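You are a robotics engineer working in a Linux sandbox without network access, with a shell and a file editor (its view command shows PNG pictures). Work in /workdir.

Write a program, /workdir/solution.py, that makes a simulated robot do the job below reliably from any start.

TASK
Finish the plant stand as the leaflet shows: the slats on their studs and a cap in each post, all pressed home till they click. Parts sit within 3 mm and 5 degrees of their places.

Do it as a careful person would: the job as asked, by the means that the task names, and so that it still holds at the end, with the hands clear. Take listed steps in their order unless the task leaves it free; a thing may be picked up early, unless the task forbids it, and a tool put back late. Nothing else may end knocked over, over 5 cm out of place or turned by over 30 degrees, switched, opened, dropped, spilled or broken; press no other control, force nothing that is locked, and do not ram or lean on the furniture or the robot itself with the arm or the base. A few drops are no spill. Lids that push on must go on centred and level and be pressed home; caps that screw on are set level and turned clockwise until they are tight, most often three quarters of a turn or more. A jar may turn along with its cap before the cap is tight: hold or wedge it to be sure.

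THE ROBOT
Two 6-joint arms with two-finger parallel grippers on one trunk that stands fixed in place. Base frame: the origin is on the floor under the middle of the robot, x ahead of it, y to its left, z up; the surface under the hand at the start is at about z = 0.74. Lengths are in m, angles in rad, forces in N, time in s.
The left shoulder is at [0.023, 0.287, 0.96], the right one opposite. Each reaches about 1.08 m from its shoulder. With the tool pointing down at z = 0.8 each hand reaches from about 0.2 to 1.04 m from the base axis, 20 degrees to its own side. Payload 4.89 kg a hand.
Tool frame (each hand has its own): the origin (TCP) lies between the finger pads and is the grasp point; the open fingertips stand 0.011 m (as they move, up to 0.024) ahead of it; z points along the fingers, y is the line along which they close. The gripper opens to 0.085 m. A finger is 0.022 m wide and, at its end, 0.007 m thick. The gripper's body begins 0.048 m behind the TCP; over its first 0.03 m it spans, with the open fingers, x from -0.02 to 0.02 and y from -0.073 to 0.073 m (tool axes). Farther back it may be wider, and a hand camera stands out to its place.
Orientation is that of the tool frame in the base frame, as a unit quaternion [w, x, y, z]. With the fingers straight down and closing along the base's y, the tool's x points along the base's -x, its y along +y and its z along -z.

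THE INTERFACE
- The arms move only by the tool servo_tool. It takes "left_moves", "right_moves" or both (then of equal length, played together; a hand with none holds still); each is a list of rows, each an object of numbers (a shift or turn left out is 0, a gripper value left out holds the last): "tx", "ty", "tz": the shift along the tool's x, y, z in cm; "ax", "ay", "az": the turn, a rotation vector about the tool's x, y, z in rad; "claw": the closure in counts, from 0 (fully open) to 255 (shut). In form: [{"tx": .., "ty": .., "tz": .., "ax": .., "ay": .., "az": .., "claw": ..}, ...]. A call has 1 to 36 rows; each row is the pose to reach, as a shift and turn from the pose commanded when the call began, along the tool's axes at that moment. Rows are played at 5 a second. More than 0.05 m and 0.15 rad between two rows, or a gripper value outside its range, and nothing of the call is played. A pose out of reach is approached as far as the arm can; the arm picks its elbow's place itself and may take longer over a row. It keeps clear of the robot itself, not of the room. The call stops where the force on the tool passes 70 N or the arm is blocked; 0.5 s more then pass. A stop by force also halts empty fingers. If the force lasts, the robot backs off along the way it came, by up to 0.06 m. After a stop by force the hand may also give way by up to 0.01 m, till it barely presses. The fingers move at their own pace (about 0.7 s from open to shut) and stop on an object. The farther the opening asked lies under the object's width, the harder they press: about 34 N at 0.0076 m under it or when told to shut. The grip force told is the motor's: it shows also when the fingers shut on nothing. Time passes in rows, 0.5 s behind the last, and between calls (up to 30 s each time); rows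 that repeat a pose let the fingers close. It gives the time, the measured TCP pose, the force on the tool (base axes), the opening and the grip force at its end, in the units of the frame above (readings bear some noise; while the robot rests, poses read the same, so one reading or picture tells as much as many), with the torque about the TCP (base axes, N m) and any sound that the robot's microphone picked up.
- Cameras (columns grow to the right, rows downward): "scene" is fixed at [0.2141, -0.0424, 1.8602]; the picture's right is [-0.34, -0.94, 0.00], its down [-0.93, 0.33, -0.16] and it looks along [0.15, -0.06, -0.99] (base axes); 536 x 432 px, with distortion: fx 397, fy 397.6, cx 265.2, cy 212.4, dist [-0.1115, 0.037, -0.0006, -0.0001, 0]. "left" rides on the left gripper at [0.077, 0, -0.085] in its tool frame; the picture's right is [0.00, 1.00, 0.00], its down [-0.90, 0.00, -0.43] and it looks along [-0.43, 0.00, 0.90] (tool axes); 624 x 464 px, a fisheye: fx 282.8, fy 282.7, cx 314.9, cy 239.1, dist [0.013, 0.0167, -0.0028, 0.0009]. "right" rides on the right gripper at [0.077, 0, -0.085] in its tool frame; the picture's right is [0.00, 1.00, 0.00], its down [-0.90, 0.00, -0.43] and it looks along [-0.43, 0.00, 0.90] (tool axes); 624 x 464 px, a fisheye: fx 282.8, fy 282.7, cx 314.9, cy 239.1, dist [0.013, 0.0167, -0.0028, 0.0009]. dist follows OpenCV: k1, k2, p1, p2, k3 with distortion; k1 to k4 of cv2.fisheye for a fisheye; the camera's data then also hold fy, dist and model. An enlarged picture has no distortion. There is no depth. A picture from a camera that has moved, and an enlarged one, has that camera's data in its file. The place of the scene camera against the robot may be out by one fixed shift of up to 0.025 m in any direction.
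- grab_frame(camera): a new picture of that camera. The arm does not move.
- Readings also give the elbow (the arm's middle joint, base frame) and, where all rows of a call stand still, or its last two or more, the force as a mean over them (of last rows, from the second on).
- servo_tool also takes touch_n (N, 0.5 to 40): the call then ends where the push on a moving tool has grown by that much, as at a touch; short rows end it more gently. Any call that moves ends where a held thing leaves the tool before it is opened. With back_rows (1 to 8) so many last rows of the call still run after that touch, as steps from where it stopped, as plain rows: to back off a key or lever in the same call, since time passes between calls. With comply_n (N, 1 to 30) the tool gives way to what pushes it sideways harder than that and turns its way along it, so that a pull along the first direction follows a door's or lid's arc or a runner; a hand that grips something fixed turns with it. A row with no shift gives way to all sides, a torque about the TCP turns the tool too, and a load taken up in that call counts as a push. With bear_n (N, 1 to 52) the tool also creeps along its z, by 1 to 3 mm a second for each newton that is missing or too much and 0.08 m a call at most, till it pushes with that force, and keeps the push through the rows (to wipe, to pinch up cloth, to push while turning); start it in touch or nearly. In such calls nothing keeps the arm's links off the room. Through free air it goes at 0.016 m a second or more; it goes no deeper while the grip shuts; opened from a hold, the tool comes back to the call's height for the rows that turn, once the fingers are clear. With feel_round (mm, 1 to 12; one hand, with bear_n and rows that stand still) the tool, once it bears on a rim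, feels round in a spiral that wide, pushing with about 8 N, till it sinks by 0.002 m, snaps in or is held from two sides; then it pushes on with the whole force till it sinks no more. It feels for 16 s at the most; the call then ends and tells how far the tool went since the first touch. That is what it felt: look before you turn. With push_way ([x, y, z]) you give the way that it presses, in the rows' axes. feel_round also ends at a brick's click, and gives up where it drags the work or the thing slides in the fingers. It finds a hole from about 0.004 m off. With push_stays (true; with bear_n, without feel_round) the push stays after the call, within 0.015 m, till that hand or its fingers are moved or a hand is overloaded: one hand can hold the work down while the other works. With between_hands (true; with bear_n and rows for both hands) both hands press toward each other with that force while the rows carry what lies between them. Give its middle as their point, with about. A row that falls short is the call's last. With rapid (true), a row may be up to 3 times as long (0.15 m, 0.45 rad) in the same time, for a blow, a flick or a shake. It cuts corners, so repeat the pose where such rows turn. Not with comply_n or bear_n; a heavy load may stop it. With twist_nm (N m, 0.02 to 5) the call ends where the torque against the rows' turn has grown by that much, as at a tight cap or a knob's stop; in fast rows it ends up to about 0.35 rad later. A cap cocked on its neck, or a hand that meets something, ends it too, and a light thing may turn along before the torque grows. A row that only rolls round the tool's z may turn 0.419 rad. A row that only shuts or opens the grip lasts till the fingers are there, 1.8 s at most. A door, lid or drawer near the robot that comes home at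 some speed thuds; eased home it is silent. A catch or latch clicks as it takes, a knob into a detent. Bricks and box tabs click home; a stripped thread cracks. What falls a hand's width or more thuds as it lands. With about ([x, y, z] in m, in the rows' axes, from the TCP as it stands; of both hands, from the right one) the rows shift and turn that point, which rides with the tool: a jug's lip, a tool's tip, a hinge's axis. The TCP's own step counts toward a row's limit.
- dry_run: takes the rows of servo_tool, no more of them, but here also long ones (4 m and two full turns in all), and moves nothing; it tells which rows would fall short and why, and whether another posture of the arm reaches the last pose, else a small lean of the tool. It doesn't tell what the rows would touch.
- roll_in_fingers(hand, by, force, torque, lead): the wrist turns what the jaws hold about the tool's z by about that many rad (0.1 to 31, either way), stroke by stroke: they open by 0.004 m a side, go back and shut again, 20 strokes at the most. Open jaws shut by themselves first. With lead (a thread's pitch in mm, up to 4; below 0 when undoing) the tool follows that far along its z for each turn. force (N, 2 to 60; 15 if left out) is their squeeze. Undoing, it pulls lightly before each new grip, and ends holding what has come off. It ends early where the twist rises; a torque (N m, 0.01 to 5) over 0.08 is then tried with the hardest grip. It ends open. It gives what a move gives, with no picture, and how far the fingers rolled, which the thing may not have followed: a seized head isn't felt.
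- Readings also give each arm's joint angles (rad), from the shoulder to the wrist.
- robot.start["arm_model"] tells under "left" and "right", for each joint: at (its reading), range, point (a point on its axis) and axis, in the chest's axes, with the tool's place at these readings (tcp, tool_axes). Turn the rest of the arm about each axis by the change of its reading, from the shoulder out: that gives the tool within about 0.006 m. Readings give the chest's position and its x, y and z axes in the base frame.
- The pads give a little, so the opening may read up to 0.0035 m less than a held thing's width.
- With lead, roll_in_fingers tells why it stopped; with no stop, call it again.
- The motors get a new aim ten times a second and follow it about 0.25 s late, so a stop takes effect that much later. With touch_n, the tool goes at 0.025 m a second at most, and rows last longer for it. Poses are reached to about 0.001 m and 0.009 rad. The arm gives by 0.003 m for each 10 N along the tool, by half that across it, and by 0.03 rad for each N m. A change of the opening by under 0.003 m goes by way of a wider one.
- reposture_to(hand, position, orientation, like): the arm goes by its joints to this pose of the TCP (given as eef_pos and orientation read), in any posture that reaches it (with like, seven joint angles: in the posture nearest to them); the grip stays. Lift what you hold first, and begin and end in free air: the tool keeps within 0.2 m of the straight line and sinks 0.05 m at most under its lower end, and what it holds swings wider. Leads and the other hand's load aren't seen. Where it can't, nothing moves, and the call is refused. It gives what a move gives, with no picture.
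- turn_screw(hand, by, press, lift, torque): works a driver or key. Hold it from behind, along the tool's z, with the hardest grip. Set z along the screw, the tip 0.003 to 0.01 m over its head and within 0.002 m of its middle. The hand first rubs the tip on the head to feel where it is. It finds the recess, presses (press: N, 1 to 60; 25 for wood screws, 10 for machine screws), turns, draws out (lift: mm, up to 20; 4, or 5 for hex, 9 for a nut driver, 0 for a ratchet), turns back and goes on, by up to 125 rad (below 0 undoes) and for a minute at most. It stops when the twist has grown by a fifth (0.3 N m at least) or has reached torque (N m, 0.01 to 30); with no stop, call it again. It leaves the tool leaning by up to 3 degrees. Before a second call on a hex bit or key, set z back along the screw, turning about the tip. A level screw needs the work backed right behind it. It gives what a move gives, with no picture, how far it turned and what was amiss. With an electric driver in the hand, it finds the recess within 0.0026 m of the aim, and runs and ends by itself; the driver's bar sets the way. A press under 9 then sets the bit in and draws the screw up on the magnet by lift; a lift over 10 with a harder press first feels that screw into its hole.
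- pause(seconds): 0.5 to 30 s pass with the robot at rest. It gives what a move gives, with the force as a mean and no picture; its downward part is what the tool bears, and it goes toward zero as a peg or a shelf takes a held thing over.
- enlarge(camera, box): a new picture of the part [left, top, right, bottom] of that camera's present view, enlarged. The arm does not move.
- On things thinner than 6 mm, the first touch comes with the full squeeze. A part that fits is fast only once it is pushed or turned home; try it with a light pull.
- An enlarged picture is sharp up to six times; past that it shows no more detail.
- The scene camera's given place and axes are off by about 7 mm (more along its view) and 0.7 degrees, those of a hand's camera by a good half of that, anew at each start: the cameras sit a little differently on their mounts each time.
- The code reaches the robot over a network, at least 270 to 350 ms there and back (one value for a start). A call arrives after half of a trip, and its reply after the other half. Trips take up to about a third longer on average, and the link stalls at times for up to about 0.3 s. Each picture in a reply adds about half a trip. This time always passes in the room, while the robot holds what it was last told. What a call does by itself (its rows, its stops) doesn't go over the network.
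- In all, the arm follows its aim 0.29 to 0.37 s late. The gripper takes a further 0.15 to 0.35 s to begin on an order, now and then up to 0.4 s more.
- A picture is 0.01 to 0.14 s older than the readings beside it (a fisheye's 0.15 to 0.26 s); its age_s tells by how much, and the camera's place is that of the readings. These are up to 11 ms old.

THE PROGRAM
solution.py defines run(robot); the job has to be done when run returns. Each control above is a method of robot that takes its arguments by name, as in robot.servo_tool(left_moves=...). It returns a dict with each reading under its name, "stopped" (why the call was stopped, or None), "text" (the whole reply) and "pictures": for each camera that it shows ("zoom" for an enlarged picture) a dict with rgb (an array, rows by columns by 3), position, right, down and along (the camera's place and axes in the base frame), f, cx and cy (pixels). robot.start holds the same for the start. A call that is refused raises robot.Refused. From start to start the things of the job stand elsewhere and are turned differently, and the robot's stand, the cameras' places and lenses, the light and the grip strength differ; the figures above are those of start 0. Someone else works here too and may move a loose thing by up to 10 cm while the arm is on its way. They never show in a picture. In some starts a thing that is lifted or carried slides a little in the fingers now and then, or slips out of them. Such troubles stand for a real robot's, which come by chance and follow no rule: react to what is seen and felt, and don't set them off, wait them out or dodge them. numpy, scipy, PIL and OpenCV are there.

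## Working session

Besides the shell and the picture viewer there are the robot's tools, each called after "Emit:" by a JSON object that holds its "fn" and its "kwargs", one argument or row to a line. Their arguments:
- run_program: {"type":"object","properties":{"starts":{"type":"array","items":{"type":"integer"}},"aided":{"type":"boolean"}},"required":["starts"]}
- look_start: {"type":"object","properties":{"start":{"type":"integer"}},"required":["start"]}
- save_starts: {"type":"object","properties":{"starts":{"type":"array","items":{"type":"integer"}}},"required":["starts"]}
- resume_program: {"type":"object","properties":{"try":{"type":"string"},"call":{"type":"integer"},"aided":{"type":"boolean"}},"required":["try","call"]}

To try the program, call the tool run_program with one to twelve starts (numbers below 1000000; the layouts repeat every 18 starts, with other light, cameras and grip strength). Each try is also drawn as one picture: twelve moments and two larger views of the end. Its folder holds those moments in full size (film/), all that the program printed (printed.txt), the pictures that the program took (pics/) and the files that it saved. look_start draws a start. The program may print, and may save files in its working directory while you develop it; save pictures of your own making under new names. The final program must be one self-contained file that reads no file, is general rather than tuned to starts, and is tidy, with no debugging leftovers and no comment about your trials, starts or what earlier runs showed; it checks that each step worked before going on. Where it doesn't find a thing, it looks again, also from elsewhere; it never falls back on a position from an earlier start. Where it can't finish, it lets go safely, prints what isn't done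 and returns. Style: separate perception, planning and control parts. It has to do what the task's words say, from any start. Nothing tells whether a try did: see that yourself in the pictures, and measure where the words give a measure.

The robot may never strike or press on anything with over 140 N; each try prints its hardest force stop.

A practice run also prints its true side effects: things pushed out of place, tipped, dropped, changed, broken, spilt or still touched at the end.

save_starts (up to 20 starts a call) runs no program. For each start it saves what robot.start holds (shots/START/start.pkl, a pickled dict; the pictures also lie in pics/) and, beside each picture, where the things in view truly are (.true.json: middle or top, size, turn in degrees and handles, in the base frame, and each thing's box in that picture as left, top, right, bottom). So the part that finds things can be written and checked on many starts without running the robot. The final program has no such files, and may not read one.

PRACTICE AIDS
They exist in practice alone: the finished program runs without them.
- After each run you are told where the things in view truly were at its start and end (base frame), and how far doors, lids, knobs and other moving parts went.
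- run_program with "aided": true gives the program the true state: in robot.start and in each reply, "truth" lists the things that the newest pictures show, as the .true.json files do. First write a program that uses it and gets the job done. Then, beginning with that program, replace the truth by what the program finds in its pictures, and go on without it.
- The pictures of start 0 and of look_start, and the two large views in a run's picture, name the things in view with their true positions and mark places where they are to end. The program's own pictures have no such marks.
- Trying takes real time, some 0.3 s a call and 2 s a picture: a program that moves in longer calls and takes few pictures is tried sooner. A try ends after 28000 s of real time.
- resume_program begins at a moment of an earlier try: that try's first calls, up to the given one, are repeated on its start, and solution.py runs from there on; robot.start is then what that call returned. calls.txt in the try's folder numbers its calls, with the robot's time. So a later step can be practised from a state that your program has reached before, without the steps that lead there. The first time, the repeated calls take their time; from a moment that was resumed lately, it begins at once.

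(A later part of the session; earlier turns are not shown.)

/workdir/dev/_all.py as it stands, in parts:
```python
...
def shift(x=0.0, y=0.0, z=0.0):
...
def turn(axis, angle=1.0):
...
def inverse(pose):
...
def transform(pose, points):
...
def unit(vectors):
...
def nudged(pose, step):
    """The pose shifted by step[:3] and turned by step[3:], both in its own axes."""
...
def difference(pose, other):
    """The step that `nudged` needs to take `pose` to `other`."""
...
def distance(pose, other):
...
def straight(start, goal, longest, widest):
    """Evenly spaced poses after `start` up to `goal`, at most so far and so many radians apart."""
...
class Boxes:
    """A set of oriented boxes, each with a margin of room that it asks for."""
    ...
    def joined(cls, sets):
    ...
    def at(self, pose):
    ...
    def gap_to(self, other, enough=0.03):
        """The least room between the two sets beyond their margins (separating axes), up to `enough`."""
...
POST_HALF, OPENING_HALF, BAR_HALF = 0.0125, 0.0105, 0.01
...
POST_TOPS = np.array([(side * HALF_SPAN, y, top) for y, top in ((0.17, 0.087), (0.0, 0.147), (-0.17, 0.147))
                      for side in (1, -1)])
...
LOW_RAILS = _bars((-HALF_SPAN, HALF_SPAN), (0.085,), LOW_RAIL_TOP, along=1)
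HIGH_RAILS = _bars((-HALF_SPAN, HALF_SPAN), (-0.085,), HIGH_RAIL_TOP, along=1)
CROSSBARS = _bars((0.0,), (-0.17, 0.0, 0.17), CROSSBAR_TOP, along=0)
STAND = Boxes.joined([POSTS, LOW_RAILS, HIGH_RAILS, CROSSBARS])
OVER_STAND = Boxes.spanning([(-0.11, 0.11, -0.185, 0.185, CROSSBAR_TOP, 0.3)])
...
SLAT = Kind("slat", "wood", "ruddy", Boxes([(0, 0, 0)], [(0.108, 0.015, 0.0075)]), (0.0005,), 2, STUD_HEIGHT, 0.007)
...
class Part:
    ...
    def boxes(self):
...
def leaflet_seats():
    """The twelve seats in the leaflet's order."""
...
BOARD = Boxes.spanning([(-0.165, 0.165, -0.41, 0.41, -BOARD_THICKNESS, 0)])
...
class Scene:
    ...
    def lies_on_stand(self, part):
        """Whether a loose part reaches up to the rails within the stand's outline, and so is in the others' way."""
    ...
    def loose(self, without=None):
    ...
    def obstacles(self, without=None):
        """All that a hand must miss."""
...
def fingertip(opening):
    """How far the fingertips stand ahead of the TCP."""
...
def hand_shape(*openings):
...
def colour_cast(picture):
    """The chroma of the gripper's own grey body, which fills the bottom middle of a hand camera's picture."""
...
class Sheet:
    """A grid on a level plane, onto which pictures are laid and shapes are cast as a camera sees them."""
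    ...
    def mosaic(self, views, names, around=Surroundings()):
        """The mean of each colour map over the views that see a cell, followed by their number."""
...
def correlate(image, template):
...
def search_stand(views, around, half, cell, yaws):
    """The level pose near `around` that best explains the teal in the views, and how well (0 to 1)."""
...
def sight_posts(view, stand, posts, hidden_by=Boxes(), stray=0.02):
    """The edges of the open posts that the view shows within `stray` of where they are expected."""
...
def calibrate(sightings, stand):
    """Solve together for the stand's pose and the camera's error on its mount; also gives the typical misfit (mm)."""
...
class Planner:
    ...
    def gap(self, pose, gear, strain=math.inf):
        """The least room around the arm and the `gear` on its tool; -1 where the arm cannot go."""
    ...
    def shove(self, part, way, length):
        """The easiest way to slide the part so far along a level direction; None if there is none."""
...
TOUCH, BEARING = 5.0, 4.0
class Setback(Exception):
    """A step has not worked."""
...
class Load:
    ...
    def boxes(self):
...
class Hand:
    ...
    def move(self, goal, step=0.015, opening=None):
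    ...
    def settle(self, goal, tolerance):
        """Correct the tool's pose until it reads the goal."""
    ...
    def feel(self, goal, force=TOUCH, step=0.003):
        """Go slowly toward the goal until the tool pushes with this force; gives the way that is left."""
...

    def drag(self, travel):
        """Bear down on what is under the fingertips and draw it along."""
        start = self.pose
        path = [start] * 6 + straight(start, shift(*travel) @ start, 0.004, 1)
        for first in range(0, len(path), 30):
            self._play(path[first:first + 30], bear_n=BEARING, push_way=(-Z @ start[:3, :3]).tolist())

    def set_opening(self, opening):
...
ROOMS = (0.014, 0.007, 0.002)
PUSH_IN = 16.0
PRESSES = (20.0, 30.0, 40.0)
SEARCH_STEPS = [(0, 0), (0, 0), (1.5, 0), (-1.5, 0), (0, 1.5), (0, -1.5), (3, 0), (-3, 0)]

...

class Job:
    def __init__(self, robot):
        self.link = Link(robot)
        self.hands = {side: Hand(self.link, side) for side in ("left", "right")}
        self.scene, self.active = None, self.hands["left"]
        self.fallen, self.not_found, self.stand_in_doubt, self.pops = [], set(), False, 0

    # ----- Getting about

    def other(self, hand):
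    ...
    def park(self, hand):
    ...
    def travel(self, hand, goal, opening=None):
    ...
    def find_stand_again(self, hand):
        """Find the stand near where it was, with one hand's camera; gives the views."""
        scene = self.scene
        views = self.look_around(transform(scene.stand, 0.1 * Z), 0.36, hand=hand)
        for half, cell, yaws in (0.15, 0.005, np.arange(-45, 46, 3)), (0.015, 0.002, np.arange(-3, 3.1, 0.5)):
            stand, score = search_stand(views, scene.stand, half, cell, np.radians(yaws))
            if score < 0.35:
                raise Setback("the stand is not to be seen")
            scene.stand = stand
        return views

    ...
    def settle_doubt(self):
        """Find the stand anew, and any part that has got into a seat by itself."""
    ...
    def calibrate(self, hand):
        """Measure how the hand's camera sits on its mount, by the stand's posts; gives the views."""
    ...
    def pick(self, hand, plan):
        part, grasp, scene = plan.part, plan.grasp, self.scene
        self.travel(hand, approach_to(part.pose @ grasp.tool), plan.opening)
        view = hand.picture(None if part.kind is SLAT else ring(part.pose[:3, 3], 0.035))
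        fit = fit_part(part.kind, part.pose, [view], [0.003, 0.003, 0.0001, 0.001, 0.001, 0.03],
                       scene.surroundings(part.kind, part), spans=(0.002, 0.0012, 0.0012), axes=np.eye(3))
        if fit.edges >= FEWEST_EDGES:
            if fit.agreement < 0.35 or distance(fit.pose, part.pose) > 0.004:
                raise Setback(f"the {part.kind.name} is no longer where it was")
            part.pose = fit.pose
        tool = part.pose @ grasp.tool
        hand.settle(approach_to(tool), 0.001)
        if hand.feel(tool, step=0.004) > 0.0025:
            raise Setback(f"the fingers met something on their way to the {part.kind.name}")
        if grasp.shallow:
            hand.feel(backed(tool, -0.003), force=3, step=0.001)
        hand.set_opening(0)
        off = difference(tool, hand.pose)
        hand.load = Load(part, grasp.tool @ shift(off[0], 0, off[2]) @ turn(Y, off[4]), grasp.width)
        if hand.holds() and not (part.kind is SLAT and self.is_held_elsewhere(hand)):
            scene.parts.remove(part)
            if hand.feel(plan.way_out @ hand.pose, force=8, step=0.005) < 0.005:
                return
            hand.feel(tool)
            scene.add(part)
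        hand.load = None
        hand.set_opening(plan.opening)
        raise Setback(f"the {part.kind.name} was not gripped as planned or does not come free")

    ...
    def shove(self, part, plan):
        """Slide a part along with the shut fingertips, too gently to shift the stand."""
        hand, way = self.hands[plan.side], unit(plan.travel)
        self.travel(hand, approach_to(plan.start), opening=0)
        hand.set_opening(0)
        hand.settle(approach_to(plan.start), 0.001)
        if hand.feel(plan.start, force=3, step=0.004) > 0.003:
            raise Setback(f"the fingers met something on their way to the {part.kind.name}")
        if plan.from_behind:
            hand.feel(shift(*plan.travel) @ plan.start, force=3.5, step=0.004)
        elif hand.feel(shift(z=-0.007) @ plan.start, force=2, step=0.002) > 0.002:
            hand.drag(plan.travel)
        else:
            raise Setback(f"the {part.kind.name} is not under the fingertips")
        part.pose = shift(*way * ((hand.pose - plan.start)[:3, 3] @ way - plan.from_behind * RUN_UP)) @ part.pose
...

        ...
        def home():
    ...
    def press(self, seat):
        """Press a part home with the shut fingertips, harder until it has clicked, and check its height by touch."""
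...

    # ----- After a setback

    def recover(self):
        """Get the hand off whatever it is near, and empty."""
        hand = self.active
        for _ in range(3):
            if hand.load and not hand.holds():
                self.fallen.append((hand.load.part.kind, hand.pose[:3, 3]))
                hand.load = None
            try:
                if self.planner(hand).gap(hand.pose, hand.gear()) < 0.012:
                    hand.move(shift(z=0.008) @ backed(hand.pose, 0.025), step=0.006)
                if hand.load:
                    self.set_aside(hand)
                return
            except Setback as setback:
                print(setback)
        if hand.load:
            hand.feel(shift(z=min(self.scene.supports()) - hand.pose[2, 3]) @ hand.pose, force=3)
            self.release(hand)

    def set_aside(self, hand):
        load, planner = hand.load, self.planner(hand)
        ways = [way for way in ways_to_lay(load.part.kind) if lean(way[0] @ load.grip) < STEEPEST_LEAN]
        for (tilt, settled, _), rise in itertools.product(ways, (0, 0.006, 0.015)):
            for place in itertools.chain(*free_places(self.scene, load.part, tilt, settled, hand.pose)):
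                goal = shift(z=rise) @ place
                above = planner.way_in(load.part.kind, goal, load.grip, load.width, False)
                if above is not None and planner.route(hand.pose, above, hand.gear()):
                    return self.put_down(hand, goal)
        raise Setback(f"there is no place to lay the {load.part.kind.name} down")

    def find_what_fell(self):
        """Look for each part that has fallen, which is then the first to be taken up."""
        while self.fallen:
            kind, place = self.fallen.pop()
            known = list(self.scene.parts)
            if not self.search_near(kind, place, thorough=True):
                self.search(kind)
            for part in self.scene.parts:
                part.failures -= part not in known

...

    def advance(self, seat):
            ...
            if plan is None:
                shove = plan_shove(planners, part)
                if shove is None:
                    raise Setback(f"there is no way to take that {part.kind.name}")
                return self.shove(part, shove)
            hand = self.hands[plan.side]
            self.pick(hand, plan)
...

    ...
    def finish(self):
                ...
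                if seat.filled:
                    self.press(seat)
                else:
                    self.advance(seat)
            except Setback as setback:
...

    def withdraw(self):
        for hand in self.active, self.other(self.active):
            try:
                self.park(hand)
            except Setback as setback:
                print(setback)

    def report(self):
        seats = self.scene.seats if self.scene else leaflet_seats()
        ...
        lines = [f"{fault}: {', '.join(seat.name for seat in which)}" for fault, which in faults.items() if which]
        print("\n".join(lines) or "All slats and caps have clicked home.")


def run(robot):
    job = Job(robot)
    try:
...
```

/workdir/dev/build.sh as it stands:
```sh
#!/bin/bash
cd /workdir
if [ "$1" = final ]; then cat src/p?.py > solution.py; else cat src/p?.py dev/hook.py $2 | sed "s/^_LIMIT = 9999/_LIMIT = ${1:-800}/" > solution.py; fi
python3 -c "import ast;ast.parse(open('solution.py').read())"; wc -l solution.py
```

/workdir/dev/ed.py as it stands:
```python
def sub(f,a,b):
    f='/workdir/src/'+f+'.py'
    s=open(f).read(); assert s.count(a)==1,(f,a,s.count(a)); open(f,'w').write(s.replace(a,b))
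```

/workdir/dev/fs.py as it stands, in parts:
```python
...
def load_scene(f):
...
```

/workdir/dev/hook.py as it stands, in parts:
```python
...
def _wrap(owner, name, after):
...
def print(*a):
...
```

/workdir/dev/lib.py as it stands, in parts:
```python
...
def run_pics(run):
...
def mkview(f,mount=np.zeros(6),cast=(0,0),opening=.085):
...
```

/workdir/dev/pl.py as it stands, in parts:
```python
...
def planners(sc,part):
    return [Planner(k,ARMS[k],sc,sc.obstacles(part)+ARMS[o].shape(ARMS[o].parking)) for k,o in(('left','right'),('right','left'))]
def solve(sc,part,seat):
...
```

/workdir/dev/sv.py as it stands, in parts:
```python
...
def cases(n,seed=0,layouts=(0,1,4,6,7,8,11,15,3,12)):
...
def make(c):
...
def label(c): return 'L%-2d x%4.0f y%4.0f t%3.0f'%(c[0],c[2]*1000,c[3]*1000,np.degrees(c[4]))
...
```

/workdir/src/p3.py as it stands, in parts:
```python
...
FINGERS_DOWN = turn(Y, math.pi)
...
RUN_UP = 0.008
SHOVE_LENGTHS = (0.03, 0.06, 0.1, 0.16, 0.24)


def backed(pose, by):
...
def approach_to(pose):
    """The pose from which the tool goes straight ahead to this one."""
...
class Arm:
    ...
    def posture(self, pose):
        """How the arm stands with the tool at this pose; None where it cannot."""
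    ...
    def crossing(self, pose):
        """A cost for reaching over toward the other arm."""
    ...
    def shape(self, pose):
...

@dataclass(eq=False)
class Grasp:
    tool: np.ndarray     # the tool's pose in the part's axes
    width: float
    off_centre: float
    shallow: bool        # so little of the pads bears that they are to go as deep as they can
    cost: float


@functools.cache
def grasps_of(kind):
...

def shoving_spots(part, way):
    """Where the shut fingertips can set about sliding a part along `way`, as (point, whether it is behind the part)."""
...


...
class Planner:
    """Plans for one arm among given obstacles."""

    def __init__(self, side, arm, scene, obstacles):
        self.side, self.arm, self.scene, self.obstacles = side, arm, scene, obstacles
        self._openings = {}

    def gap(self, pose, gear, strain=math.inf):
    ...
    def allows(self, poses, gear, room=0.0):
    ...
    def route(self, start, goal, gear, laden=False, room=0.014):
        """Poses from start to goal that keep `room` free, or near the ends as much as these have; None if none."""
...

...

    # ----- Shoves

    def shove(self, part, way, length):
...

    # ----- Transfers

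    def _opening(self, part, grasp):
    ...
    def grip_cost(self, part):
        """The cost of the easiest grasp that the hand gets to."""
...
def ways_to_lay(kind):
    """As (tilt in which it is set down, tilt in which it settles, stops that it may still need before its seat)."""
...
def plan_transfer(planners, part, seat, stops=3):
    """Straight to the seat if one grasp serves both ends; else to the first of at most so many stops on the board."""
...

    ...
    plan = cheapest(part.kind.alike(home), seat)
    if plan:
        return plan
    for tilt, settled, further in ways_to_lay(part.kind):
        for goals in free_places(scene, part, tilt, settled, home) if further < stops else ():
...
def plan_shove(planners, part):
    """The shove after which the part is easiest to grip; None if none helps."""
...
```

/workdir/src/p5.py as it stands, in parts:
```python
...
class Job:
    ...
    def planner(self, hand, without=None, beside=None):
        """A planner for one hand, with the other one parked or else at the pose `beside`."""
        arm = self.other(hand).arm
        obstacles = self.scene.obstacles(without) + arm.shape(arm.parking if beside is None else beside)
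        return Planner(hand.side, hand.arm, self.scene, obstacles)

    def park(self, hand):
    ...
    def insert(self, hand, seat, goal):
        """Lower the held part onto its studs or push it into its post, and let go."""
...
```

```bash
cd /workdir; grep -n "copy\." src/p?.py; sed -n '/def search_near/,/return scene.missing/p' src/p5.py | tail -6; python3 - <<'E'
import sys; sys.path.insert(0,'dev')
from ed import sub
sub('p3','''SHOVE_LENGTHS = (0.03, 0.06, 0.1, 0.16, 0.24)
''','''SHOVE_LENGTHS = (0.03, 0.06, 0.1, 0.16, 0.24)
POST_OPENING = 0.043
''')
sub('p3','''def shoving_spots(part, way):''','''@dataclass(eq=False)
class Slide:
    """One hand's way to slide the whole stand over the board, by one of its posts."""
    side: str
    grip: np.ndarray     # the tool's pose in the stand's axes
    goal: np.ndarray
    cost: float


def shoving_spots(part, way):''')
sub('p3','''    """Plans for one arm among given obstacles."""

    def __init__(self, side, arm, scene, obstacles):
        self.side, self.arm, self.scene, self.obstacles = side, arm, scene, obstacles
        self._openings = {}
''','''    """Plans for one arm, beside the other one and among all in the scene but the part that it is to handle."""

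    def __init__(self, side, arm, scene, other_arm, without=None):
        self.side, self.arm, self.scene, self.other_arm = side, arm, scene, other_arm
        self.obstacles, self._openings = scene.obstacles(without) + other_arm, {}

    def with_stand_at(self, pose, without=None):
        scene = copy.copy(self.scene)
        scene.stand = pose
        return Planner(self.side, self.arm, scene, self.other_arm, without)
''')
sub('p3','''    # ----- Transfers
''','''    def slide(self, goal):
        """The easiest way to slide the stand to the goal; None if there is none."""
        stand, gear, slides = self.scene.stand, hand_shape(2 * POST_HALF + 0.003, POST_OPENING), []
        stages = [self.with_stand_at(pose) for pose in (stand, *straight(stand, goal, 0.04, 1))]
        for top, leaning, way in itertools.product(POST_TOPS, (0, 0.3, -0.3), (1, -1)):
            tips = shift(*top - 0.016 * Z) @ turn(X, leaning) @ turn(Z, way * math.pi / 2) @ FINGERS_DOWN
            grip = backed(tips, fingertip(2 * POST_HALF))
            tools = [stage.scene.stand @ grip for stage in stages]
            if all(stage.allows([tool, approach_to(tool)], gear) for stage, tool in zip(stages, tools)):
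                lever = abs(np.cross(transform(stand, top) - stand[:3, 3], unit((goal - stand)[:3, 3]))[2])
                cost = 5 * lever + abs(leaning) + 0.3 * self.arm.posture(tools[-1]).strain + self.arm.crossing(tools[0])
                slides.append(Slide(self.side, grip, goal, cost))
        return next((slide for slide in sorted(slides, key=lambda slide: slide.cost)
                     if stages[0].route(self.arm.parking, approach_to(stand @ slide.grip), gear)), None)

    # ----- Transfers
''')
sub('p3','''    # ----- Shoves
''','''    # ----- Shoves and slides
''')
sub('p3','''    if plan:
        return plan
    for tilt, settled, further in ways_to_lay(part.kind):''','''    if plan or all(planner.grip_cost(part) == math.inf for planner in planners):
        return plan
    for tilt, settled, further in ways_to_lay(part.kind):''')
s=open('src/p3.py').read()
s+='''

def plan_slide(planners, goal):
    """The easiest way to slide the stand straight to the goal; None unless it misses all loose parts on its way."""
    scene = planners[0].scene
    others = scene.loose() + scene.leaflet
    room = min(0.0, STAND.at(scene.stand).gap_to(others)) - 0.001
    if any(STAND.at(pose).gap_to(others) < room for pose in straight(scene.stand, goal, 0.005, 1)):
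        return None
    slides = (planner.slide(goal) for planner in planners)
    return min(filter(None, slides), key=lambda slide: slide.cost, default=None)


def plan_uncovering(planners, part, seat):
    """A slide of the stand, within the board, that frees a part from under or behind it; None if none helps."""
    scene, over_part = planners[0].scene, part.boxes().at(shift(z=0.05)) + part.boxes().at(shift(z=0.11))
    feet, limits = transform(inverse(scene.board) @ scene.stand, POST_TOPS)[:, :2], BOARD.halves[0, :2] - 0.009
    least, most = np.maximum(-limits - feet.min(0), -0.16), np.minimum(limits - feet.max(0), 0.16)
    goals = [shift(*scene.board[:3, :2] @ step) @ scene.stand
             for step in itertools.product(np.linspace(least[0], most[0], 7), np.linspace(least[1], most[1], 17))]
    goals.sort(key=lambda goal: 0.15 * distance(goal, scene.stand) - OVER_STAND.at(goal).gap_to(over_part, 0.07))
    slides = (plan_slide(planners, goal) for goal in goals if distance(goal, scene.stand) > 0.015)
    for slide in itertools.islice(filter(None, slides), 0 if scene.lies_on_stand(part) else 8):
        later = [planner.with_stand_at(slide.goal, part) for planner in planners]
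        if plan_transfer(later, part, seat) or plan_shove(later, part):
            return slide
    return None
'''
open('src/p3.py','w').write(s)
sub('p5','''        obstacles = self.scene.obstacles(without) + arm.shape(arm.parking if beside is None else beside)
        return Planner(hand.side, hand.arm, self.scene, obstacles)
''','''        return Planner(hand.side, hand.arm, self.scene, arm.shape(arm.parking if beside is None else beside), without)
''')
E
sed -i 's/Planner(k,ARMS\[k\],sc,sc.obstacles(part)+ARMS\[o\].shape(ARMS\[o\].parking))/Planner(k,ARMS[k],sc,ARMS[o].shape(ARMS[o].parking),part)/' dev/pl.py
cat > dev/sv2.py <<'E'
from sv import *
def full(sc,part,seat):
    P=planners(sc,part)
    if plan_transfer(P,part,seat) or plan_shove(P,part): return 'direct '+solve(sc,part,seat)[:40]
    s=plan_uncovering(P,part,seat)
    if not s: return 'NONE'
    d=difference(sc.stand,s.goal)[:2]*1000; sc.stand=s.goal
    return 'slide%s %s post%s '%(d.round(),s.side[0],(s.grip[:2,3]*1000).round())+solve(sc,part,seat)[:30]
if __name__=='__main__':
    k=int(sys.argv[1]); bad=sorted(int(l.split()[0]) for f in sys.argv[2:] for l in open(f) if 'NONE' in l); C=cases(100)
    for i in bad[k::2]:
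        t=time.time(); print(i,label(C[i]),full(*make(C[i])),'%.0fs'%(time.time()-t),flush=True)
E
python3 dev/lib.py; (timeout 560 python3 dev/sv2.py 0 /tmp/sv?.txt > /tmp/sw0.txt & timeout 560 python3 dev/sv2.py 1 /tmp/sv?.txt > /tmp/sw1.txt; wait); sort -n /tmp/sw?.txt | tr -s ' '
```

```text
src/p2.py:680:    view, hand = copy.copy(view), blind_spots(width, 0.0004).at(tool)
        self.verify([part for part in scene.loose_parts(kind) if part not in known])
        for seat in scene.empty_seats(kind) if thorough else ():
            seat.filled = scene.missing(kind) >= missing and has_dropped_in(scene, seat, views)
        if thorough and scene.missing(kind) >= missing:
            self.verify(find_fallen(scene, kind, views, target))
        return scene.missing(kind) < missing
0 L0 x -82 y 46 t 77 slide[36. 0.] r post[95. -0.] l stage lean41 [-42. -12. 50. 11s
2 L4 x 158 y-124 t 77 slide[-45. 0.] r post[95. -0.] r stage lean23 [ 0. 0. 30.] s 9s
6 L11 x 97 y 70 t 77 slide[-86. 0.] r post[95. -0.] r stage lean29 [ 0. 0. 30.] s 10s
7 L15 x 57 y 125 t 77 slide[-86. 0.] l post[-95. -0.] push[ 0. 68.] l13 l stage lean 25s
8 L3 x 69 y 59 t 0 slide[-86. 0.] l post[95. -0.] l seat lean6 [ 0. 0. 30.] sl6 6s
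9 L12 x 104 y-134 t 77 slide[-86. 0.] l post[95. 0.] r stage lean35 [ 0. 0. 30.] s 13s
12 L4 x 120 y-140 t180 slide[-86. 0.] r post[95. -0.] r stage lean60 [ 0. 0. 30.] s 25s
13 L6 x 98 y 120 t 77 slide[-86. 0.] r post[95. -0.] l stage lean18 [ 0. 0. 30.] s 18s
15 L8 x -59 y 49 t 77 NONE 37s
16 L11 x -92 y 140 t 77 slide[36. -0.] r post[95. -0.] l stage lean27 [ 0. 0. 30.] s 17s
21 L1 x 119 y 152 t 77 slide[-86. 0.] r post[-95. -0.] l stage lean11 [ 0. 0. 30.] s 3s
24 L7 x 83 y 30 t 0 slide[-86. -20.] l post[95. 0.] l seat lean0 [ 0. 0. 30.] sl0 5s
28 L3 x 68 y 123 t 77 slide[-86. 0.] l post[95. -0.] l stage lean11 [ 0. 0. 30.] s 7s
34 L7 x -85 y 117 t 77 slide[36. 0.] l post[95. 0.] l stage lean13 [ 0. 0. 30.] s 25s
36 L11 x-104 y 120 t 77 slide[36. -0.] r post[95. -0.] l stage lean18 [ 0. 0. 30.] s 19s
42 L4 x 108 y-142 t180 slide[-86. 0.] r post[95. -0.] l stage lean60 [ 0. 0. 30.] s 23s
44 L7 x 122 y 36 t 77 slide[-86. 0.] l post[95. 0.] l stage lean29 [ 0. 0. 30.] s 10s
47 L15 x 76 y-144 t 77 NONE 14s
58 L3 x 99 y-142 t 0 slide[-86. 0.] l post[95. -0.] r seat lean6 [ 0. 0. 30.] sl0 4s
60 L0 x 84 y 103 t 0 slide[-86. 0.] r post[95. -0.] l seat lean0 [ 0. 0. 30.] sl0 5s
61 L1 x 114 y 37 t 77 slide[-86. 0.] r post[-95. -0.] l stage lean32 [ 0. 0. 30.] s 16s
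64 L7 x -93 y -40 t 0 slide[36. 0.] l post[95. 0.] l stage lean42 [-16. 12. 30. 11s
65 L8 x 80 y -47 t180 slide[-86. 0.] r post[95. -0.] l stage lean60 [ 0. 0. 30.] s 21s
69 L12 x 71 y 21 t 77 slide[-86. -20.] l post[95. 0.] l stage lean53 [19. 6. 30.] s 8s
73 L6 x 114 y 32 t 77 slide[-86. 0.] r post[95. -0.] r stage lean17 [ 0. 0. 30.] s 7s
80 L0 x 101 y 60 t 0 slide[-86. 0.] r post[95. -0.] l seat lean0 [ 0. 0. 30.] sl0 5s
84 L7 x -67 y 24 t 77 slide[ 36. -40.] r post[ 95. -170.] l stage lean55 [-66. -26. 50. 30s
85 L8 x -97 y 42 t 0 slide[36. 0.] r post[95. -0.] r seat lean30 [ 0. 0. 30.] sl 9s
86 L11 x 114 y 61 t 77 slide[-86. 0.] r post[95. -0.] r stage lean35 [ 0. 0. 30.] s 9s
89 L12 x 34 y 36 t 77 slide[-86. 0.] l post[95. 0.] l stage lean44 [ 0. 0. 30.] s 24s
92 L4 x-101 y 134 t 77 slide[36. 0.] r post[95. -0.] r stage lean29 [ 0. 0. 30.] s 8s
96 L11 x -68 y 138 t 77 slide[36. 20.] r post[95. -0.] r stage lean55 [-65. 31. 50. 22s
```

```bash
cd /workdir; python3 - <<'E'
import sys; sys.path.insert(0,'dev')
from ed import sub
sub('p3','part.boxes().at(shift(z=0.05)) + part.boxes().at(shift(z=0.11))','part.boxes().at(shift(z=0.16))')
sub('p5','''PUSH_IN = 16.0
''','''PUSH_IN = 16.0
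STAND_PULL = 20.0
''')
sub('p5','''        self.fallen, self.not_found, self.stand_in_doubt, self.pops = [], set(), False, 0
''','''        self.fallen, self.not_found, self.pops = [], set(), 0
        self.stand_in_doubt, self.stand_taken_from = False, None
''')
sub('p5','''            hand.settle(approach_to(tool), 0.001)
''','''XX''') if 0 else None
sub('p5','''        hand.settle(approach_to(tool), 0.001)
        if hand.feel(tool, step=0.004) > 0.0025:
            raise Setback(f"the fingers met something on their way to the {part.kind.name}")
        if grasp.shallow:''','''        hand.reach(tool, part.kind.name)
        if grasp.shallow:''')
sub('p4','''    def drag(self, travel):''','''    def reach(self, goal, name, force=TOUCH):
        """Go straight ahead to the goal beside the named thing, without running into anything."""
        self.settle(approach_to(goal), 0.001)
        if self.feel(goal, force, step=0.004) > 0.0025:
            raise Setback(f"the fingers met something on their way to the {name}")

    def drag(self, travel):''')
sub('p5','''        hand.settle(approach_to(plan.start), 0.001)
        if hand.feel(plan.start, force=3, step=0.004) > 0.003:
            raise Setback(f"the fingers met something on their way to the {part.kind.name}")
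''','''        hand.reach(plan.start, part.kind.name, force=3)
''')
sub('p5','''    # ----- After a setback

''','''    # ----- After a setback

    def slide_stand(self, plan):
        """Take the stand by a post, slide it over the board and measure where it has got to."""
        hand, scene = self.hands[plan.side], self.scene
        self.travel(hand, approach_to(scene.stand @ plan.grip), POST_OPENING)
        self.stand_in_doubt = True
        hand.reach(scene.stand @ plan.grip, "stand's post")
        hand.set_opening(0)
        gripped = hand.pose
        if -0.005 < hand.opening - 2 * POST_HALF < 0.003:
            hand.feel(plan.goal @ inverse(scene.stand) @ gripped, STAND_PULL, step=0.004)
        hand.set_opening(POST_OPENING)
        x, y, _, _, _, yaw = difference(scene.stand, hand.pose @ inverse(gripped) @ scene.stand)
        scene.stand = nudged(scene.stand, (x, y, 0, 0, 0, yaw))
        hand.move(approach_to(hand.pose), step=0.008)
        self.settle_doubt()

    def put_stand_back(self):
        """Return the stand to its place, if it has been slid aside."""
        for _ in range(3):
            if self.stand_taken_from is None or distance(self.scene.stand, self.stand_taken_from) < 0.012:
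                self.stand_taken_from = None
                return
            plan = plan_slide([self.planner(hand) for hand in self.hands.values()], self.stand_taken_from)
            if plan is None:
                raise Setback("there is no way to slide the stand back")
            self.slide_stand(plan)

    def make_room(self, planners, part, seat):
        """For a part that no hand can grip: shove it into the open, or else slide the stand away from it."""
        if plan := plan_shove(planners, part):
            self.shove(part, plan)
        elif plan := plan_uncovering(planners, part, seat):
            if self.stand_taken_from is None:
                self.stand_taken_from = self.scene.stand
            self.slide_stand(plan)
            part.failures = -1
        else:
            raise Setback(f"there is no way to take that {part.kind.name}")

''')
sub('p5','''                shove = plan_shove(planners, part)
                if shove is None:
                    raise Setback(f"there is no way to take that {part.kind.name}")
                return self.shove(part, shove)
''','''                return self.make_room(planners, part, seat)
''')
sub('p5','''                    self.press(seat)
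                else:''','''                    self.press(seat)
                    self.put_stand_back()
                else:''')
sub('p5','''    def withdraw(self):
        for hand in self.active, self.other(self.active):
            try:
                self.park(hand)
            except Setback as setback:
                print(setback)
''','''    def withdraw(self):
        for step in self.put_stand_back, lambda: self.park(self.active), lambda: self.park(self.other(self.active)):
            try:
                step()
            except Setback as setback:
                print(setback)
                self.recover()
''')
sub('p5','''        print("\\n".join(lines) or "All slats and caps have clicked home.")
''','''        print("\\n".join(lines) or "All slats and caps have clicked home.")
        if self.stand_taken_from is not None:
            print("The stand is not back in its place.")
''')
E
tail -22 dev/hook.py | cut -c1-220; sed -n '/^def relocate_stand/,/^def best_cover/p;/^def search_stand/,/^def find_stand/p;/^def has_dropped_in/,/^def [a-z_]*(views, k/p' src/p2.py | head -60
```

```text
_wrap(_G, 'plan_shove', lambda r, P, part: 'None' if r is None else '%s behind%s travel%s lean%.0f' % (r.side, r.from_behind, r.travel * 1000, np.degrees(lean(r.start))))
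_wrap(_G, 'find_leaflet', lambda r, V, sc: transform(inverse(sc.stand), r.centres[0]) * 1000)
_wrap(Hand, 'feel', lambda r, h, goal, force=TOUCH, **k: '  F%g left%.1f off%s f%s' % (force, r * 1000, (h.pose - goal)[:3, 3] * 1000, np.array(h.link.readings[h.side + '_contact_force'])))
_wrap(Hand, 'settle', lambda r, h, goal, tol: '  off%s bias%s' % (difference(goal, h.pose) * 1000, h.bias * 1000) if tol < .0008 else None)
_wrap(Hand, 'set_opening', lambda r, h, w: '  %.1f -> %.1f f%s' % (w * 1000, h.opening * 1000, np.array(h.link.readings[h.side + '_contact_force'])) if w or h.opening > .002 else None)
_print = print
def print(*a):
    _say('!!', *a); _print('#%d' % len(_REC), *a)
_run = run
def run(robot):
    try:
        _run(robot)
    except _Enough:
        _print('cut at the call limit')
    except Exception:
        _say(_tb.format_exc()); _print(_tb.format_exc()[-1500:])
    finally:
        if type(robot).__name__ != 'Replay':
            with open('log.txt', 'w') as f: f.write('\n'.join(_LOG) + '\n')
            with open('snaps.pkl', 'wb') as f: _pickle.dump(_SNAPS, f)
            with open('rec.pkl', 'wb') as f: _pickle.dump((_pack(robot.start), _REC, _LOG), f)
        _print('calls', len(_REC))
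def search_stand(views, around, half, cell, yaws):
    """The level pose near `around` that best explains the teal in the views, and how well (0 to 1)."""
    levels = []
    for bars in (LOW_RAILS, HIGH_RAILS, CROSSBARS):
        sheet = Sheet(around @ shift(z=bars.centres[0, 2]), half + 0.2, half + 0.2, cell)
        teal, count = sheet.mosaic(views, ["teal"])
        levels.append((bars, np.where(count > 0, teal, 0.1).astype(np.float32)))
    best = (-1.0, around)
    for yaw in yaws:
        total = 0
        for bars, teal in levels:
            inside, beside = (footprint(bars.grown(by).at(turn(Z, yaw)), 0.22, cell) for by in (-0.002, 0.03))
            total = total + correlate(teal, inside / inside.sum() - 0.5 * beside / beside.sum()) / len(levels)
        score, column, row = peak(total)
        if score / 0.8 > best[0]:
            x, y, _ = sheet.point(column, row)
            best = (score / 0.8, make_pose(around[:3, :3], (x, y, around[2, 3])) @ turn(Z, yaw))
    return best[1], best[0]


def find_stand(views):
def relocate_stand(scene, views, trusted=0.012):
    """Correct the stand's pose by the open posts in the views, if they show it. One post is `trusted` only so far."""
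    sightings = [sighting for view in views for sighting in
                 sight_posts(view, scene.stand, scene.open_posts(), scene.mounted(), stray=0.012)]
    if not sightings:
        return False
    stand, typical = fit_stand(sightings, scene.stand)
    if typical > 0.4 or (len({sighting.post for sighting in sightings}) < 2 and distance(stand, scene.stand) > trusted):
        return False
    scene.stand = stand
    return True


def best_cover(sheet, evidence, inside, outside=Boxes()):
def has_dropped_in(scene, seat, views):
    """Whether the views show a part in a seat that is thought to be empty."""
    pose = shift(z=0.002) @ scene.stand @ seat.place
    fit = fit_part(seat.kind, pose, closest_views(views, pose[:3, 3]), [0.0005, 0.0005, 0.002, 0.02, 0.02, 0.005],
                   scene.surroundings(seat.kind), (0.003, 0.002, 0.0012, 0.0012))
    return fit.agreement > PLAUSIBLE and distance(fit.pose, pose) < 0.005


def carve(scene, kind, views, centre, half=0.22, cell=0.004):
    """For a block of space over the bench: how well the views agree on the kind's colour in each cell.

    Also gives the matrix that takes a cell's indices to its place.
    """
    around = scene.surroundings(kind)
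    around.screens = around.screens.grown(0.002)
    floor = make_pose(scene.board[:3, :3], (*centre[:2], min(scene.supports())))
    sheets = [Sheet(floor @ shift(z=cell * level), half, half, cell) for level in range(round(0.2 / cell))]
    layers = (sheet.mosaic(views, [kind.colour], around) for sheet in sheets)
    evidence = np.array([(colour - 0.5) * count / (count + 2) for colour, count in layers]).T
    places = make_pose(floor[:3, :3] * cell, sheets[0].point(0, 0))
    return ndimage.gaussian_filter(evidence, 0.007 / cell, mode="constant", cval=-0.2), places


def trace_slat(evidence, places):
    """The pose, but for its roll, of the line of a slat's length that runs through the best cells."""
```

```bash
cd /workdir; python3 - <<'E'
import sys; sys.path.insert(0,'dev')
from ed import sub
sub('p5','''        for step in self.put_stand_back, lambda: self.park(self.active), lambda: self.park(self.other(self.active)):
            try:
                step()
            except Setback as setback:
                print(setback)
                self.recover()
''','''        with noting_setbacks():
            self.put_stand_back()
        for hand in self.active, self.other(self.active):
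            with noting_setbacks():
                self.park(hand)
''')
sub('p5','''class Job:
''','''@contextlib.contextmanager
def noting_setbacks():
    try:
        yield
    except Setback as setback:
        print(setback)


class Job:
''')
sub('p5','''            try:
                if self.planner(hand).gap(hand.pose, hand.gear()) < 0.012:
                    hand.move(shift(z=0.008) @ backed(hand.pose, 0.025), step=0.006)
                if hand.load:
                    self.set_aside(hand)
                return
            except Setback as setback:
                print(setback)
''','''            with noting_setbacks():
                if self.planner(hand).gap(hand.pose, hand.gear()) < 0.012:
                    hand.move(shift(z=0.008) @ backed(hand.pose, 0.025), step=0.006)
                if hand.load:
                    self.set_aside(hand)
                return
''')
s=open('dev/hook.py').read()
s=s.replace("_wrap(_G, 'find_leaflet'","""_wrap(_G, 'plan_uncovering', lambda r, P, part, seat: 'None' if r is None else '%s by%s post%s' % (r.side, difference(P[0].scene.stand, r.goal)[:2] * 1000, r.grip[:3, 3] * 1000))
_wrap(_G, 'search_stand', lambda r, V, a, *k: '%.2f moved%s' % (r[1], difference(a, r[0])[[0, 1, 5]] * 1000))
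_wrap(Job, 'slide_stand', lambda r, job, plan: 'off goal%s' % (difference(plan.goal, job.scene.stand)[[0, 1, 5]] * 1000))
_wrap(_G, 'find_leaflet'""")
open('dev/hook.py','w').write(s)
E
python3 dev/lib.py
```

```text
(no output)
```

Emit:
{"fn": "save_starts", "kwargs": {
  "starts": [83]
}}

```text
shots/83: start.pkl, pics/000_scene.true.json, pics/000_right.true.json, pics/000_left.true.json
```

```bash
cd /workdir; cat > dev/s83b.py <<'E'
from fs import *
st=pickle.load(open('/workdir/shots/83/start.pkl','rb'))
d=pickle.load(open('/workdir/dev/scenes/027_start83_x.pkl','rb'))
calls=[l.split() for l in open('/workdir/runs/027_start83/calls.txt')]
F=run_pics('027_start83')[3:]
print([os.path.basename(f) for f in F[:16]])
hands={}
for side,fs in(('left',F[:7]),('right',F[7:14])):
    cast=colour_cast(st['pictures'][side]); V=[mkview(f,cast=cast) for f in fs]; stand=d['stand']
    for stray in .025,.006:
        found=[sight_posts(v,stand,list(range(6)),stray=stray) for v in V]
        stand,err,typ=calibrate(sum(found,[]),stand)
        for v in V: v.pose=nudged(v.reported,err)
    print(side,err,typ,stand[:3,3]); hands[side]=(cast,err,np.zeros(3))
d.update(stand=stand,readings={k:v for k,v in st.items() if k not in('pictures','truth','text')},hands=hands,active='right')
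pickle.dump(d,open('/workdir/dev/scenes/027_start83_x.pkl','wb'))
sc=load_scene('/workdir/dev/scenes/027_start83_x.pkl')
from sv2 import full
print(full(sc,sc.parts[0],sc.seats[11]))
E
python3 dev/s83b.py && dev/mkresume.sh 027_start83_x 300 12; sed -n 472,478p runs/027_start83/calls.txt
```

```text
['004_left.png', '006_left.png', '009_zoom.png', '013_zoom.png', '017_zoom.png', '020_zoom.png', '023_zoom.png', '029_right.png', '033_right.png', '039_zoom.png', '042_zoom.png', '046_zoom.png', '052_zoom.png', '056_zoom.png', '059_right.png', '061_right.png']
left [-0.0029  0.0015  0.0049 -0.0062  0.0086 -0.001 ] 0.17086285568815307 [ 0.7217 -0.0993  0.7504]
right [-0.0024 -0.0038  0.0016 -0.007   0.005   0.0006] 0.1835372338087754 [ 0.7218 -0.0982  0.7496]
slide[ -4. -80.] r post[ -95. -170.] l stage lean35 [ 0.  0. 30.] s
2436 solution.py
472 1245.2 s servo_tool
473 1247.9 s servo_tool
474 1249.7 s servo_tool
475 1254.8 s servo_tool
476 1256.3 s servo_tool
477 1256.7 s enlarge
478 1260.9 s servo_tool
```

Emit:
{"fn": "resume_program", "kwargs": {
  "try": "027_start83",
  "call": 474
}}

```text
start 83: the program ran to its end; ended at 1488 s after 99 calls; force stops 0; side effects: none; picture: runs/029_start83/film.png
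truly, at the start (base frame, m): wooden slat middle [0.902, 0.067, 0.757], turned -135.0 degrees; wooden slat middle [0.948, 0.113, 0.757], turned -135.0 degrees; wooden slat middle [0.993, 0.159, 0.757], turned -135.0 degrees; wooden slat middle [0.555, -0.279, 0.757], turned -135.0 degrees; wooden slat middle [0.509, -0.325, 0.757], turned -135.0 degrees; wooden slat middle [0.478, -0.449, 0.754], turned -135.0 degrees; square tube cap middle [0.939, 0.314, 0.751], turned 106.0 degrees; square tube cap middle [1.032, 0.204, 0.751], turned -162.0 degrees; square tube cap middle [0.701, 0.108, 0.761], turned -88.0 degrees; square tube cap middle [0.275, -0.234, 0.752], turned -37.0 degrees; square tube cap middle [0.523, -0.083, 0.761], turned -173.0 degrees; square tube cap middle [0.384, -0.127, 0.752], turned 54.0 degrees; stand frame middle [0.721, -0.099, 0.823], turned -135.0 degrees; stand parts board middle [0.704, -0.081, 0.745], turned -135.0 degrees
truly, at the end (base frame, m): wooden slat middle [0.748, -0.079, 0.823], turned -136.0 degrees; wooden slat middle [0.782, -0.047, 0.823], turned -136.0 degrees; wooden slat middle [0.816, -0.014, 0.823], turned -136.0 degrees; wooden slat middle [0.693, -0.132, 0.883], turned -136.0 degrees; wooden slat middle [0.659, -0.164, 0.883], turned -136.0 degrees; wooden slat middle [0.625, -0.197, 0.883], turned -136.0 degrees; square tube cap middle [0.777, 0.081, 0.835], turned 133.0 degrees; square tube cap middle [0.943, -0.037, 0.762], turned 43.0 degrees; square tube cap middle [0.909, -0.057, 0.835], turned 43.0 degrees; square tube cap middle [0.655, -0.037, 0.895], turned 134.0 degrees; square tube cap middle [0.663, -0.292, 0.895], turned -136.0 degrees; square tube cap middle [0.786, -0.174, 0.895], turned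 44.0 degrees
truly, parts that move: fittings carton right bottom flap turns from 90 (shut) to 0 (open) degrees: -0 at the start, -0 to -0 on the way, -0 at the end; fittings carton right wall turns from 90 (shut) to 0 (open) degrees: 2 at the start, 2 to 2 on the way, 2 at the end; fittings carton back wall turns from 90 (shut) to 0 (open) degrees: 178 at the start, 178 to 178 on the way, 178 at the end; fittings carton back bottom flap turns from 90 (shut) to 0 (open) degrees: 0 at the start, 0 to 0 on the way, 0 at the end
#18 cap 6: the stand is not to be seen
#23 cap 6: the stand is not to be seen
#28 cap 6: the stand is not to be seen
#33 cap 6: the stand is not to be seen
#38 cap 6: the stand is not to be seen
#43 cap 6: the stand is not to be seen
#48 cap 6: the stand is not to be seen
#53 cap 6: the stand is not to be seen
#58 cap 6: the stand is not to be seen
#63 cap 6: the stand is not to be seen
#68 cap 6: the stand is not to be seen
#73 cap 6: the stand is not to be seen
#78 cap 6: the stand is not to be seen
#83 cap 6: the stand is not to be seen
#83 The job stops: cap 6 cannot be done
#95 the stand is not to be seen
#97 Not mounted: cap 6
#97 The stand is not back in its place.
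calls 97
```

```bash
cd /workdir; head -24 runs/029_start83/log.txt | cut -c1-200; tail -14 runs/029_start83/log.txt | cut -c1-200; sed -n '/^class Sheet/,/^def across/p' src/p2.py | head -52
```

```text
#5 measure_part    cap [938.9 -34.4 763.3] ag0.87/0.00 n241 [939.6 -32.3] z763.2 tilt77  
#5 measure_part    cap [938.9 -34.4 763.3] ag0.87/0.00 n241 [939.6 -32.3] z763.2 tilt77  
#5 measure_part    cap [ 947.1 -122.   767.5] ag0.34/0.00 n192 [ 950.2 -130.9] z744.5 tilt180  
#5 update_parts 0 slats 1 caps 
#5 plan_transfer === cap 6 None 
#5 plan_shove None 
#5 plan_transfer === cap 6 left stage[ 407.  -294.2] lean35/42 open47 cost2.83 
#5 plan_uncovering right by[ -3.7 -80. ] post[ -95. -170.  155.] 
#9 feel   F5 left0.4 off[ 0.2 -0.2  0.4] f[ 0.5 -0.7  0.1] 
#10 set_opening   0.0 -> 25.0 f[-1.   0.9  0.8] 
#11 feel   F20 left1.5 off[1.4 0.7 0. ] f[ 4.4  4.3 -0.4] 
#12 set_opening   43.0 -> 43.2 f[0.6 0.2 0.6] 
#18 search_stand 0.18 moved[-5.   5.  52.4] 
!! cap 6: the stand is not to be seen
#23 search_stand 0.15 moved[ -5.  -35.   52.4] 
!! cap 6: the stand is not to be seen
#28 search_stand 0.19 moved[-5.   5.  52.4] 
!! cap 6: the stand is not to be seen
#33 search_stand 0.16 moved[ -5.  -35.   52.4] 
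!! cap 6: the stand is not to be seen
#38 search_stand 0.19 moved[-5.  10.  52.4] 
!! cap 6: the stand is not to be seen
#43 search_stand 0.16 moved[ -5.  -80.   52.4] 
!! cap 6: the stand is not to be seen
!! cap 6: the stand is not to be seen
#78 search_stand 0.19 moved[-5.   5.  52.4] 
!! cap 6: the stand is not to be seen
#83 search_stand 0.16 moved[ -5.  -35.   52.4] 
!! cap 6: the stand is not to be seen
!! The job stops: cap 6 cannot be done
#86 feel   F5 left-0.1 off[-0.6  0.7 -0.1] f[-1.  -0.2 -0.1] 
#87 set_opening   0.0 -> 25.3 f[ 1.8 -2.1  0.9] 
#88 feel   F20 left1.4 off[-0.3 -1.8 -0.7] f[-6.6 -5.   0.7] 
#89 set_opening   43.0 -> 43.0 f[-0.3 -0.7 -0.1] 
#95 search_stand 0.19 moved[  0.    0.  -52.4] 
!! the stand is not to be seen
!! Not mounted: cap 6
!! The stand is not back in its place.
class Sheet:
    """A grid on a level plane, onto which pictures are laid and shapes are cast as a camera sees them."""

    def __init__(self, pose, half_x, half_y, cell):
        self.pose, self.cell = pose, cell
        self.half = np.array([round(half_x / cell), round(half_y / cell)])
        self.shape = tuple(2 * self.half[::-1] + 1)

    def point(self, column, row):
        x, y = (np.asarray(column) - self.half[0]) * self.cell, (np.asarray(row) - self.half[1]) * self.cell
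        return transform(self.pose, np.stack([x, y, np.zeros_like(x)], -1))

    def shadow(self, origin, boxes):
        """The cells that the boxes cover, seen from the origin."""
        mask = np.zeros(self.shape, np.uint8)
        local = inverse(self.pose)
        eye = transform(local, origin)
        rays = unit(transform(local, boxes.corners()) - eye)
        cells = (eye[:2] + rays[..., :2] * (eye[2] / np.maximum(-rays[..., 2:], 0.05))) / self.cell + self.half
        for corners in np.round(cells * 8).astype(np.int32):
            cv2.fillConvexPoly(mask, cv2.convexHull(corners), 1, shift=3)
        return mask.astype(np.float32)

    def lay(self, view, names, around=Surroundings()):
        """The view's colour maps on the sheet, followed by the mask of the cells that it sees."""
        pixels = view.project(self.point(*np.meshgrid(np.arange(self.shape[1]), np.arange(self.shape[0]))))
        above = around.screens[around.screens.corners()[..., 2].max(1, initial=0) > self.pose[2, 3] + 0.002]
        seen = view.contains(pixels) * (1 - self.shadow(view.origin, view.blind + above + around.alike))
        return [view.sample(name, pixels) * seen for name in names] + [seen]

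    def mosaic(self, views, names, around=Surroundings()):
        """The mean of each colour map over the views that see a cell, followed by their number."""
        *sums, count = sum(np.array(self.lay(view, names, around)) for view in views)
        return [total / np.maximum(count, 1) for total in sums] + [count]


def correlate(image, template):
    return cv2.filter2D(image, -1, template, borderType=cv2.BORDER_CONSTANT)


def peak(scores):
    _, best, _, (column, row) = cv2.minMaxLoc(scores)
    return best, column, row


def footprint(boxes, half, cell):
    """A template of the boxes as seen from straight above."""
    return Sheet(np.eye(4), half, half, cell).shadow(100 * Z, boxes)


def across(origin, points, tangents, outward):
```

```bash
cd /workdir; python3 - <<'E'
import sys; sys.path.insert(0,'dev')
from ed import sub
sub('p2','''def search_stand(views, around, half, cell, yaws):
    """The level pose near `around` that best explains the teal in the views, and how well (0 to 1)."""
    levels = []
    for bars in (LOW_RAILS, HIGH_RAILS, CROSSBARS):
        sheet = Sheet(around @ shift(z=bars.centres[0, 2]), half + 0.2, half + 0.2, cell)
        teal, count = sheet.mosaic(views, ["teal"])
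        levels.append((bars, np.where(count > 0, teal, 0.1).astype(np.float32)))
''','''def search_stand(views, around, half, cell, yaws, slats=Boxes()):
    """The level pose near `around` that best explains the views, and how well (0 to 1).

    It goes by the teal bars and, where mounted slats (in the stand's axes) cover a step's rails, by those slats.
    """
    marks, levels = [("teal", CROSSBARS)], []
    for rails in LOW_RAILS, HIGH_RAILS:
        on_top = slats[slats.centres[:, 1] * rails.centres[0, 1] > 0]
        marks.append((SLAT.colour, on_top) if len(on_top) else ("teal", rails))
    for colour, bars in marks:
        sheet = Sheet(around @ shift(z=bars.centres[0, 2]), half + 0.2, half + 0.2, cell)
        shown, count = sheet.mosaic(views, [colour])
        levels.append((bars, np.where(count > 0, shown, 0.1).astype(np.float32)))
''')
sub('p2','''        for bars, teal in levels:''','''        for bars, shown in levels:''')
sub('p2','''correlate(teal, inside / inside.sum()''','''correlate(shown, inside / inside.sum()''')
sub('p5','''        for half, cell, yaws in (0.15, 0.005, np.arange(-45, 46, 3)), (0.015, 0.002, np.arange(-3, 3.1, 0.5)):
            stand, score = search_stand(views, scene.stand, half, cell, np.radians(yaws))
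''','''        slats = Boxes.joined(SLAT.shape.at(seat.place) for seat in scene.seats if seat.kind is SLAT and seat.filled)
        for half, cell, yaws in (0.15, 0.005, np.arange(-45, 46, 3)), (0.015, 0.002, np.arange(-3, 3.1, 0.5)):
            stand, score = search_stand(views, scene.stand, half, cell, np.radians(yaws), slats)
''')
E
cat > dev/ss.py <<'E'
from fs import *
d=pickle.load(open('/workdir/dev/scenes/027_start83_x.pkl','rb'))
F=[f for f in run_pics('029_start83') if 'zoom' not in f and 'scene' not in f][-30:]
slats=Boxes.joined(SLAT.shape.at(s.place) for s in leaflet_seats()[:6])
for k in list(range(0,8,2))+[28]:
    V=[mkview(f,d['hands'][s][1],d['hands'][s][0]) for f in F[k:k+2] for s in ['left' if 'left' in f else 'right']]; st=d['stand']@shift(0,-.08*(k<28))
    for half,cell,yaws in (0.15,0.005,np.arange(-45,46,3)),(0.015,0.002,np.arange(-3,3.1,0.5)):
        st,sc=search_stand(V,st,half,cell,np.radians(yaws),slats); print('%.2f'%sc,end=' ')
    print(os.path.basename(F[k]),st[:2,3],np.degrees(np.arctan2(st[1,0],st[0,0])))
E
python3 dev/ss.py
```

```text
0.71 0.78 549_right.png [ 0.6631 -0.1427] -41.980106933651896
0.69 0.74 554_right.png [ 0.6631 -0.1427] -41.980106933651896
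0.72 0.79 559_right.png [ 0.6631 -0.1427] -41.980106933651896
0.69 0.74 564_right.png [ 0.6631 -0.1427] -41.980106933651896
0.71 0.77 628_right.png [ 0.7204 -0.1039] -45.980106933651896
```

```bash
cd /workdir; dev/mkresume.sh 027_start83_x 300 12
```

```text
2443 solution.py
```

Emit:
{"fn": "resume_program", "kwargs": {
  "try": "027_start83",
  "call": 474
}}

```text
start 83: the program ran to its end; ended at 1500 s after 88 calls; force stops 0; side effects: none; picture: runs/030_start83/film.png
truly, at the start (base frame, m): wooden slat middle [0.902, 0.067, 0.757], turned -135.0 degrees; wooden slat middle [0.948, 0.113, 0.757], turned -135.0 degrees; wooden slat middle [0.993, 0.159, 0.757], turned -135.0 degrees; wooden slat middle [0.555, -0.279, 0.757], turned -135.0 degrees; wooden slat middle [0.509, -0.325, 0.757], turned -135.0 degrees; wooden slat middle [0.478, -0.449, 0.754], turned -135.0 degrees; square tube cap middle [0.939, 0.314, 0.751], turned 106.0 degrees; square tube cap middle [1.032, 0.204, 0.751], turned -162.0 degrees; square tube cap middle [0.701, 0.108, 0.761], turned -88.0 degrees; square tube cap middle [0.275, -0.234, 0.752], turned -37.0 degrees; square tube cap middle [0.523, -0.083, 0.761], turned -173.0 degrees; square tube cap middle [0.384, -0.127, 0.752], turned 54.0 degrees; stand frame middle [0.721, -0.099, 0.823], turned -135.0 degrees; stand parts board middle [0.704, -0.081, 0.745], turned -135.0 degrees
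truly, at the end (base frame, m): wooden slat middle [0.747, -0.075, 0.823], turned -135.0 degrees; wooden slat middle [0.78, -0.042, 0.823], turned -135.0 degrees; wooden slat middle [0.814, -0.009, 0.823], turned -135.0 degrees; wooden slat middle [0.693, -0.129, 0.883], turned -136.0 degrees; wooden slat middle [0.659, -0.162, 0.883], turned -135.0 degrees; wooden slat middle [0.626, -0.195, 0.883], turned -135.0 degrees; square tube cap middle [0.774, 0.085, 0.835], turned 134.0 degrees; square tube cap middle [0.532, -0.154, 0.895], turned -135.0 degrees; square tube cap middle [0.907, -0.05, 0.835], turned 44.0 degrees; square tube cap middle [0.653, -0.034, 0.895], turned 135.0 degrees; square tube cap middle [0.666, -0.289, 0.895], turned -135.0 degrees; square tube cap middle [0.787, -0.169, 0.895], turned 45.0 degrees
#86 All slats and caps have clicked home.
calls 86
```

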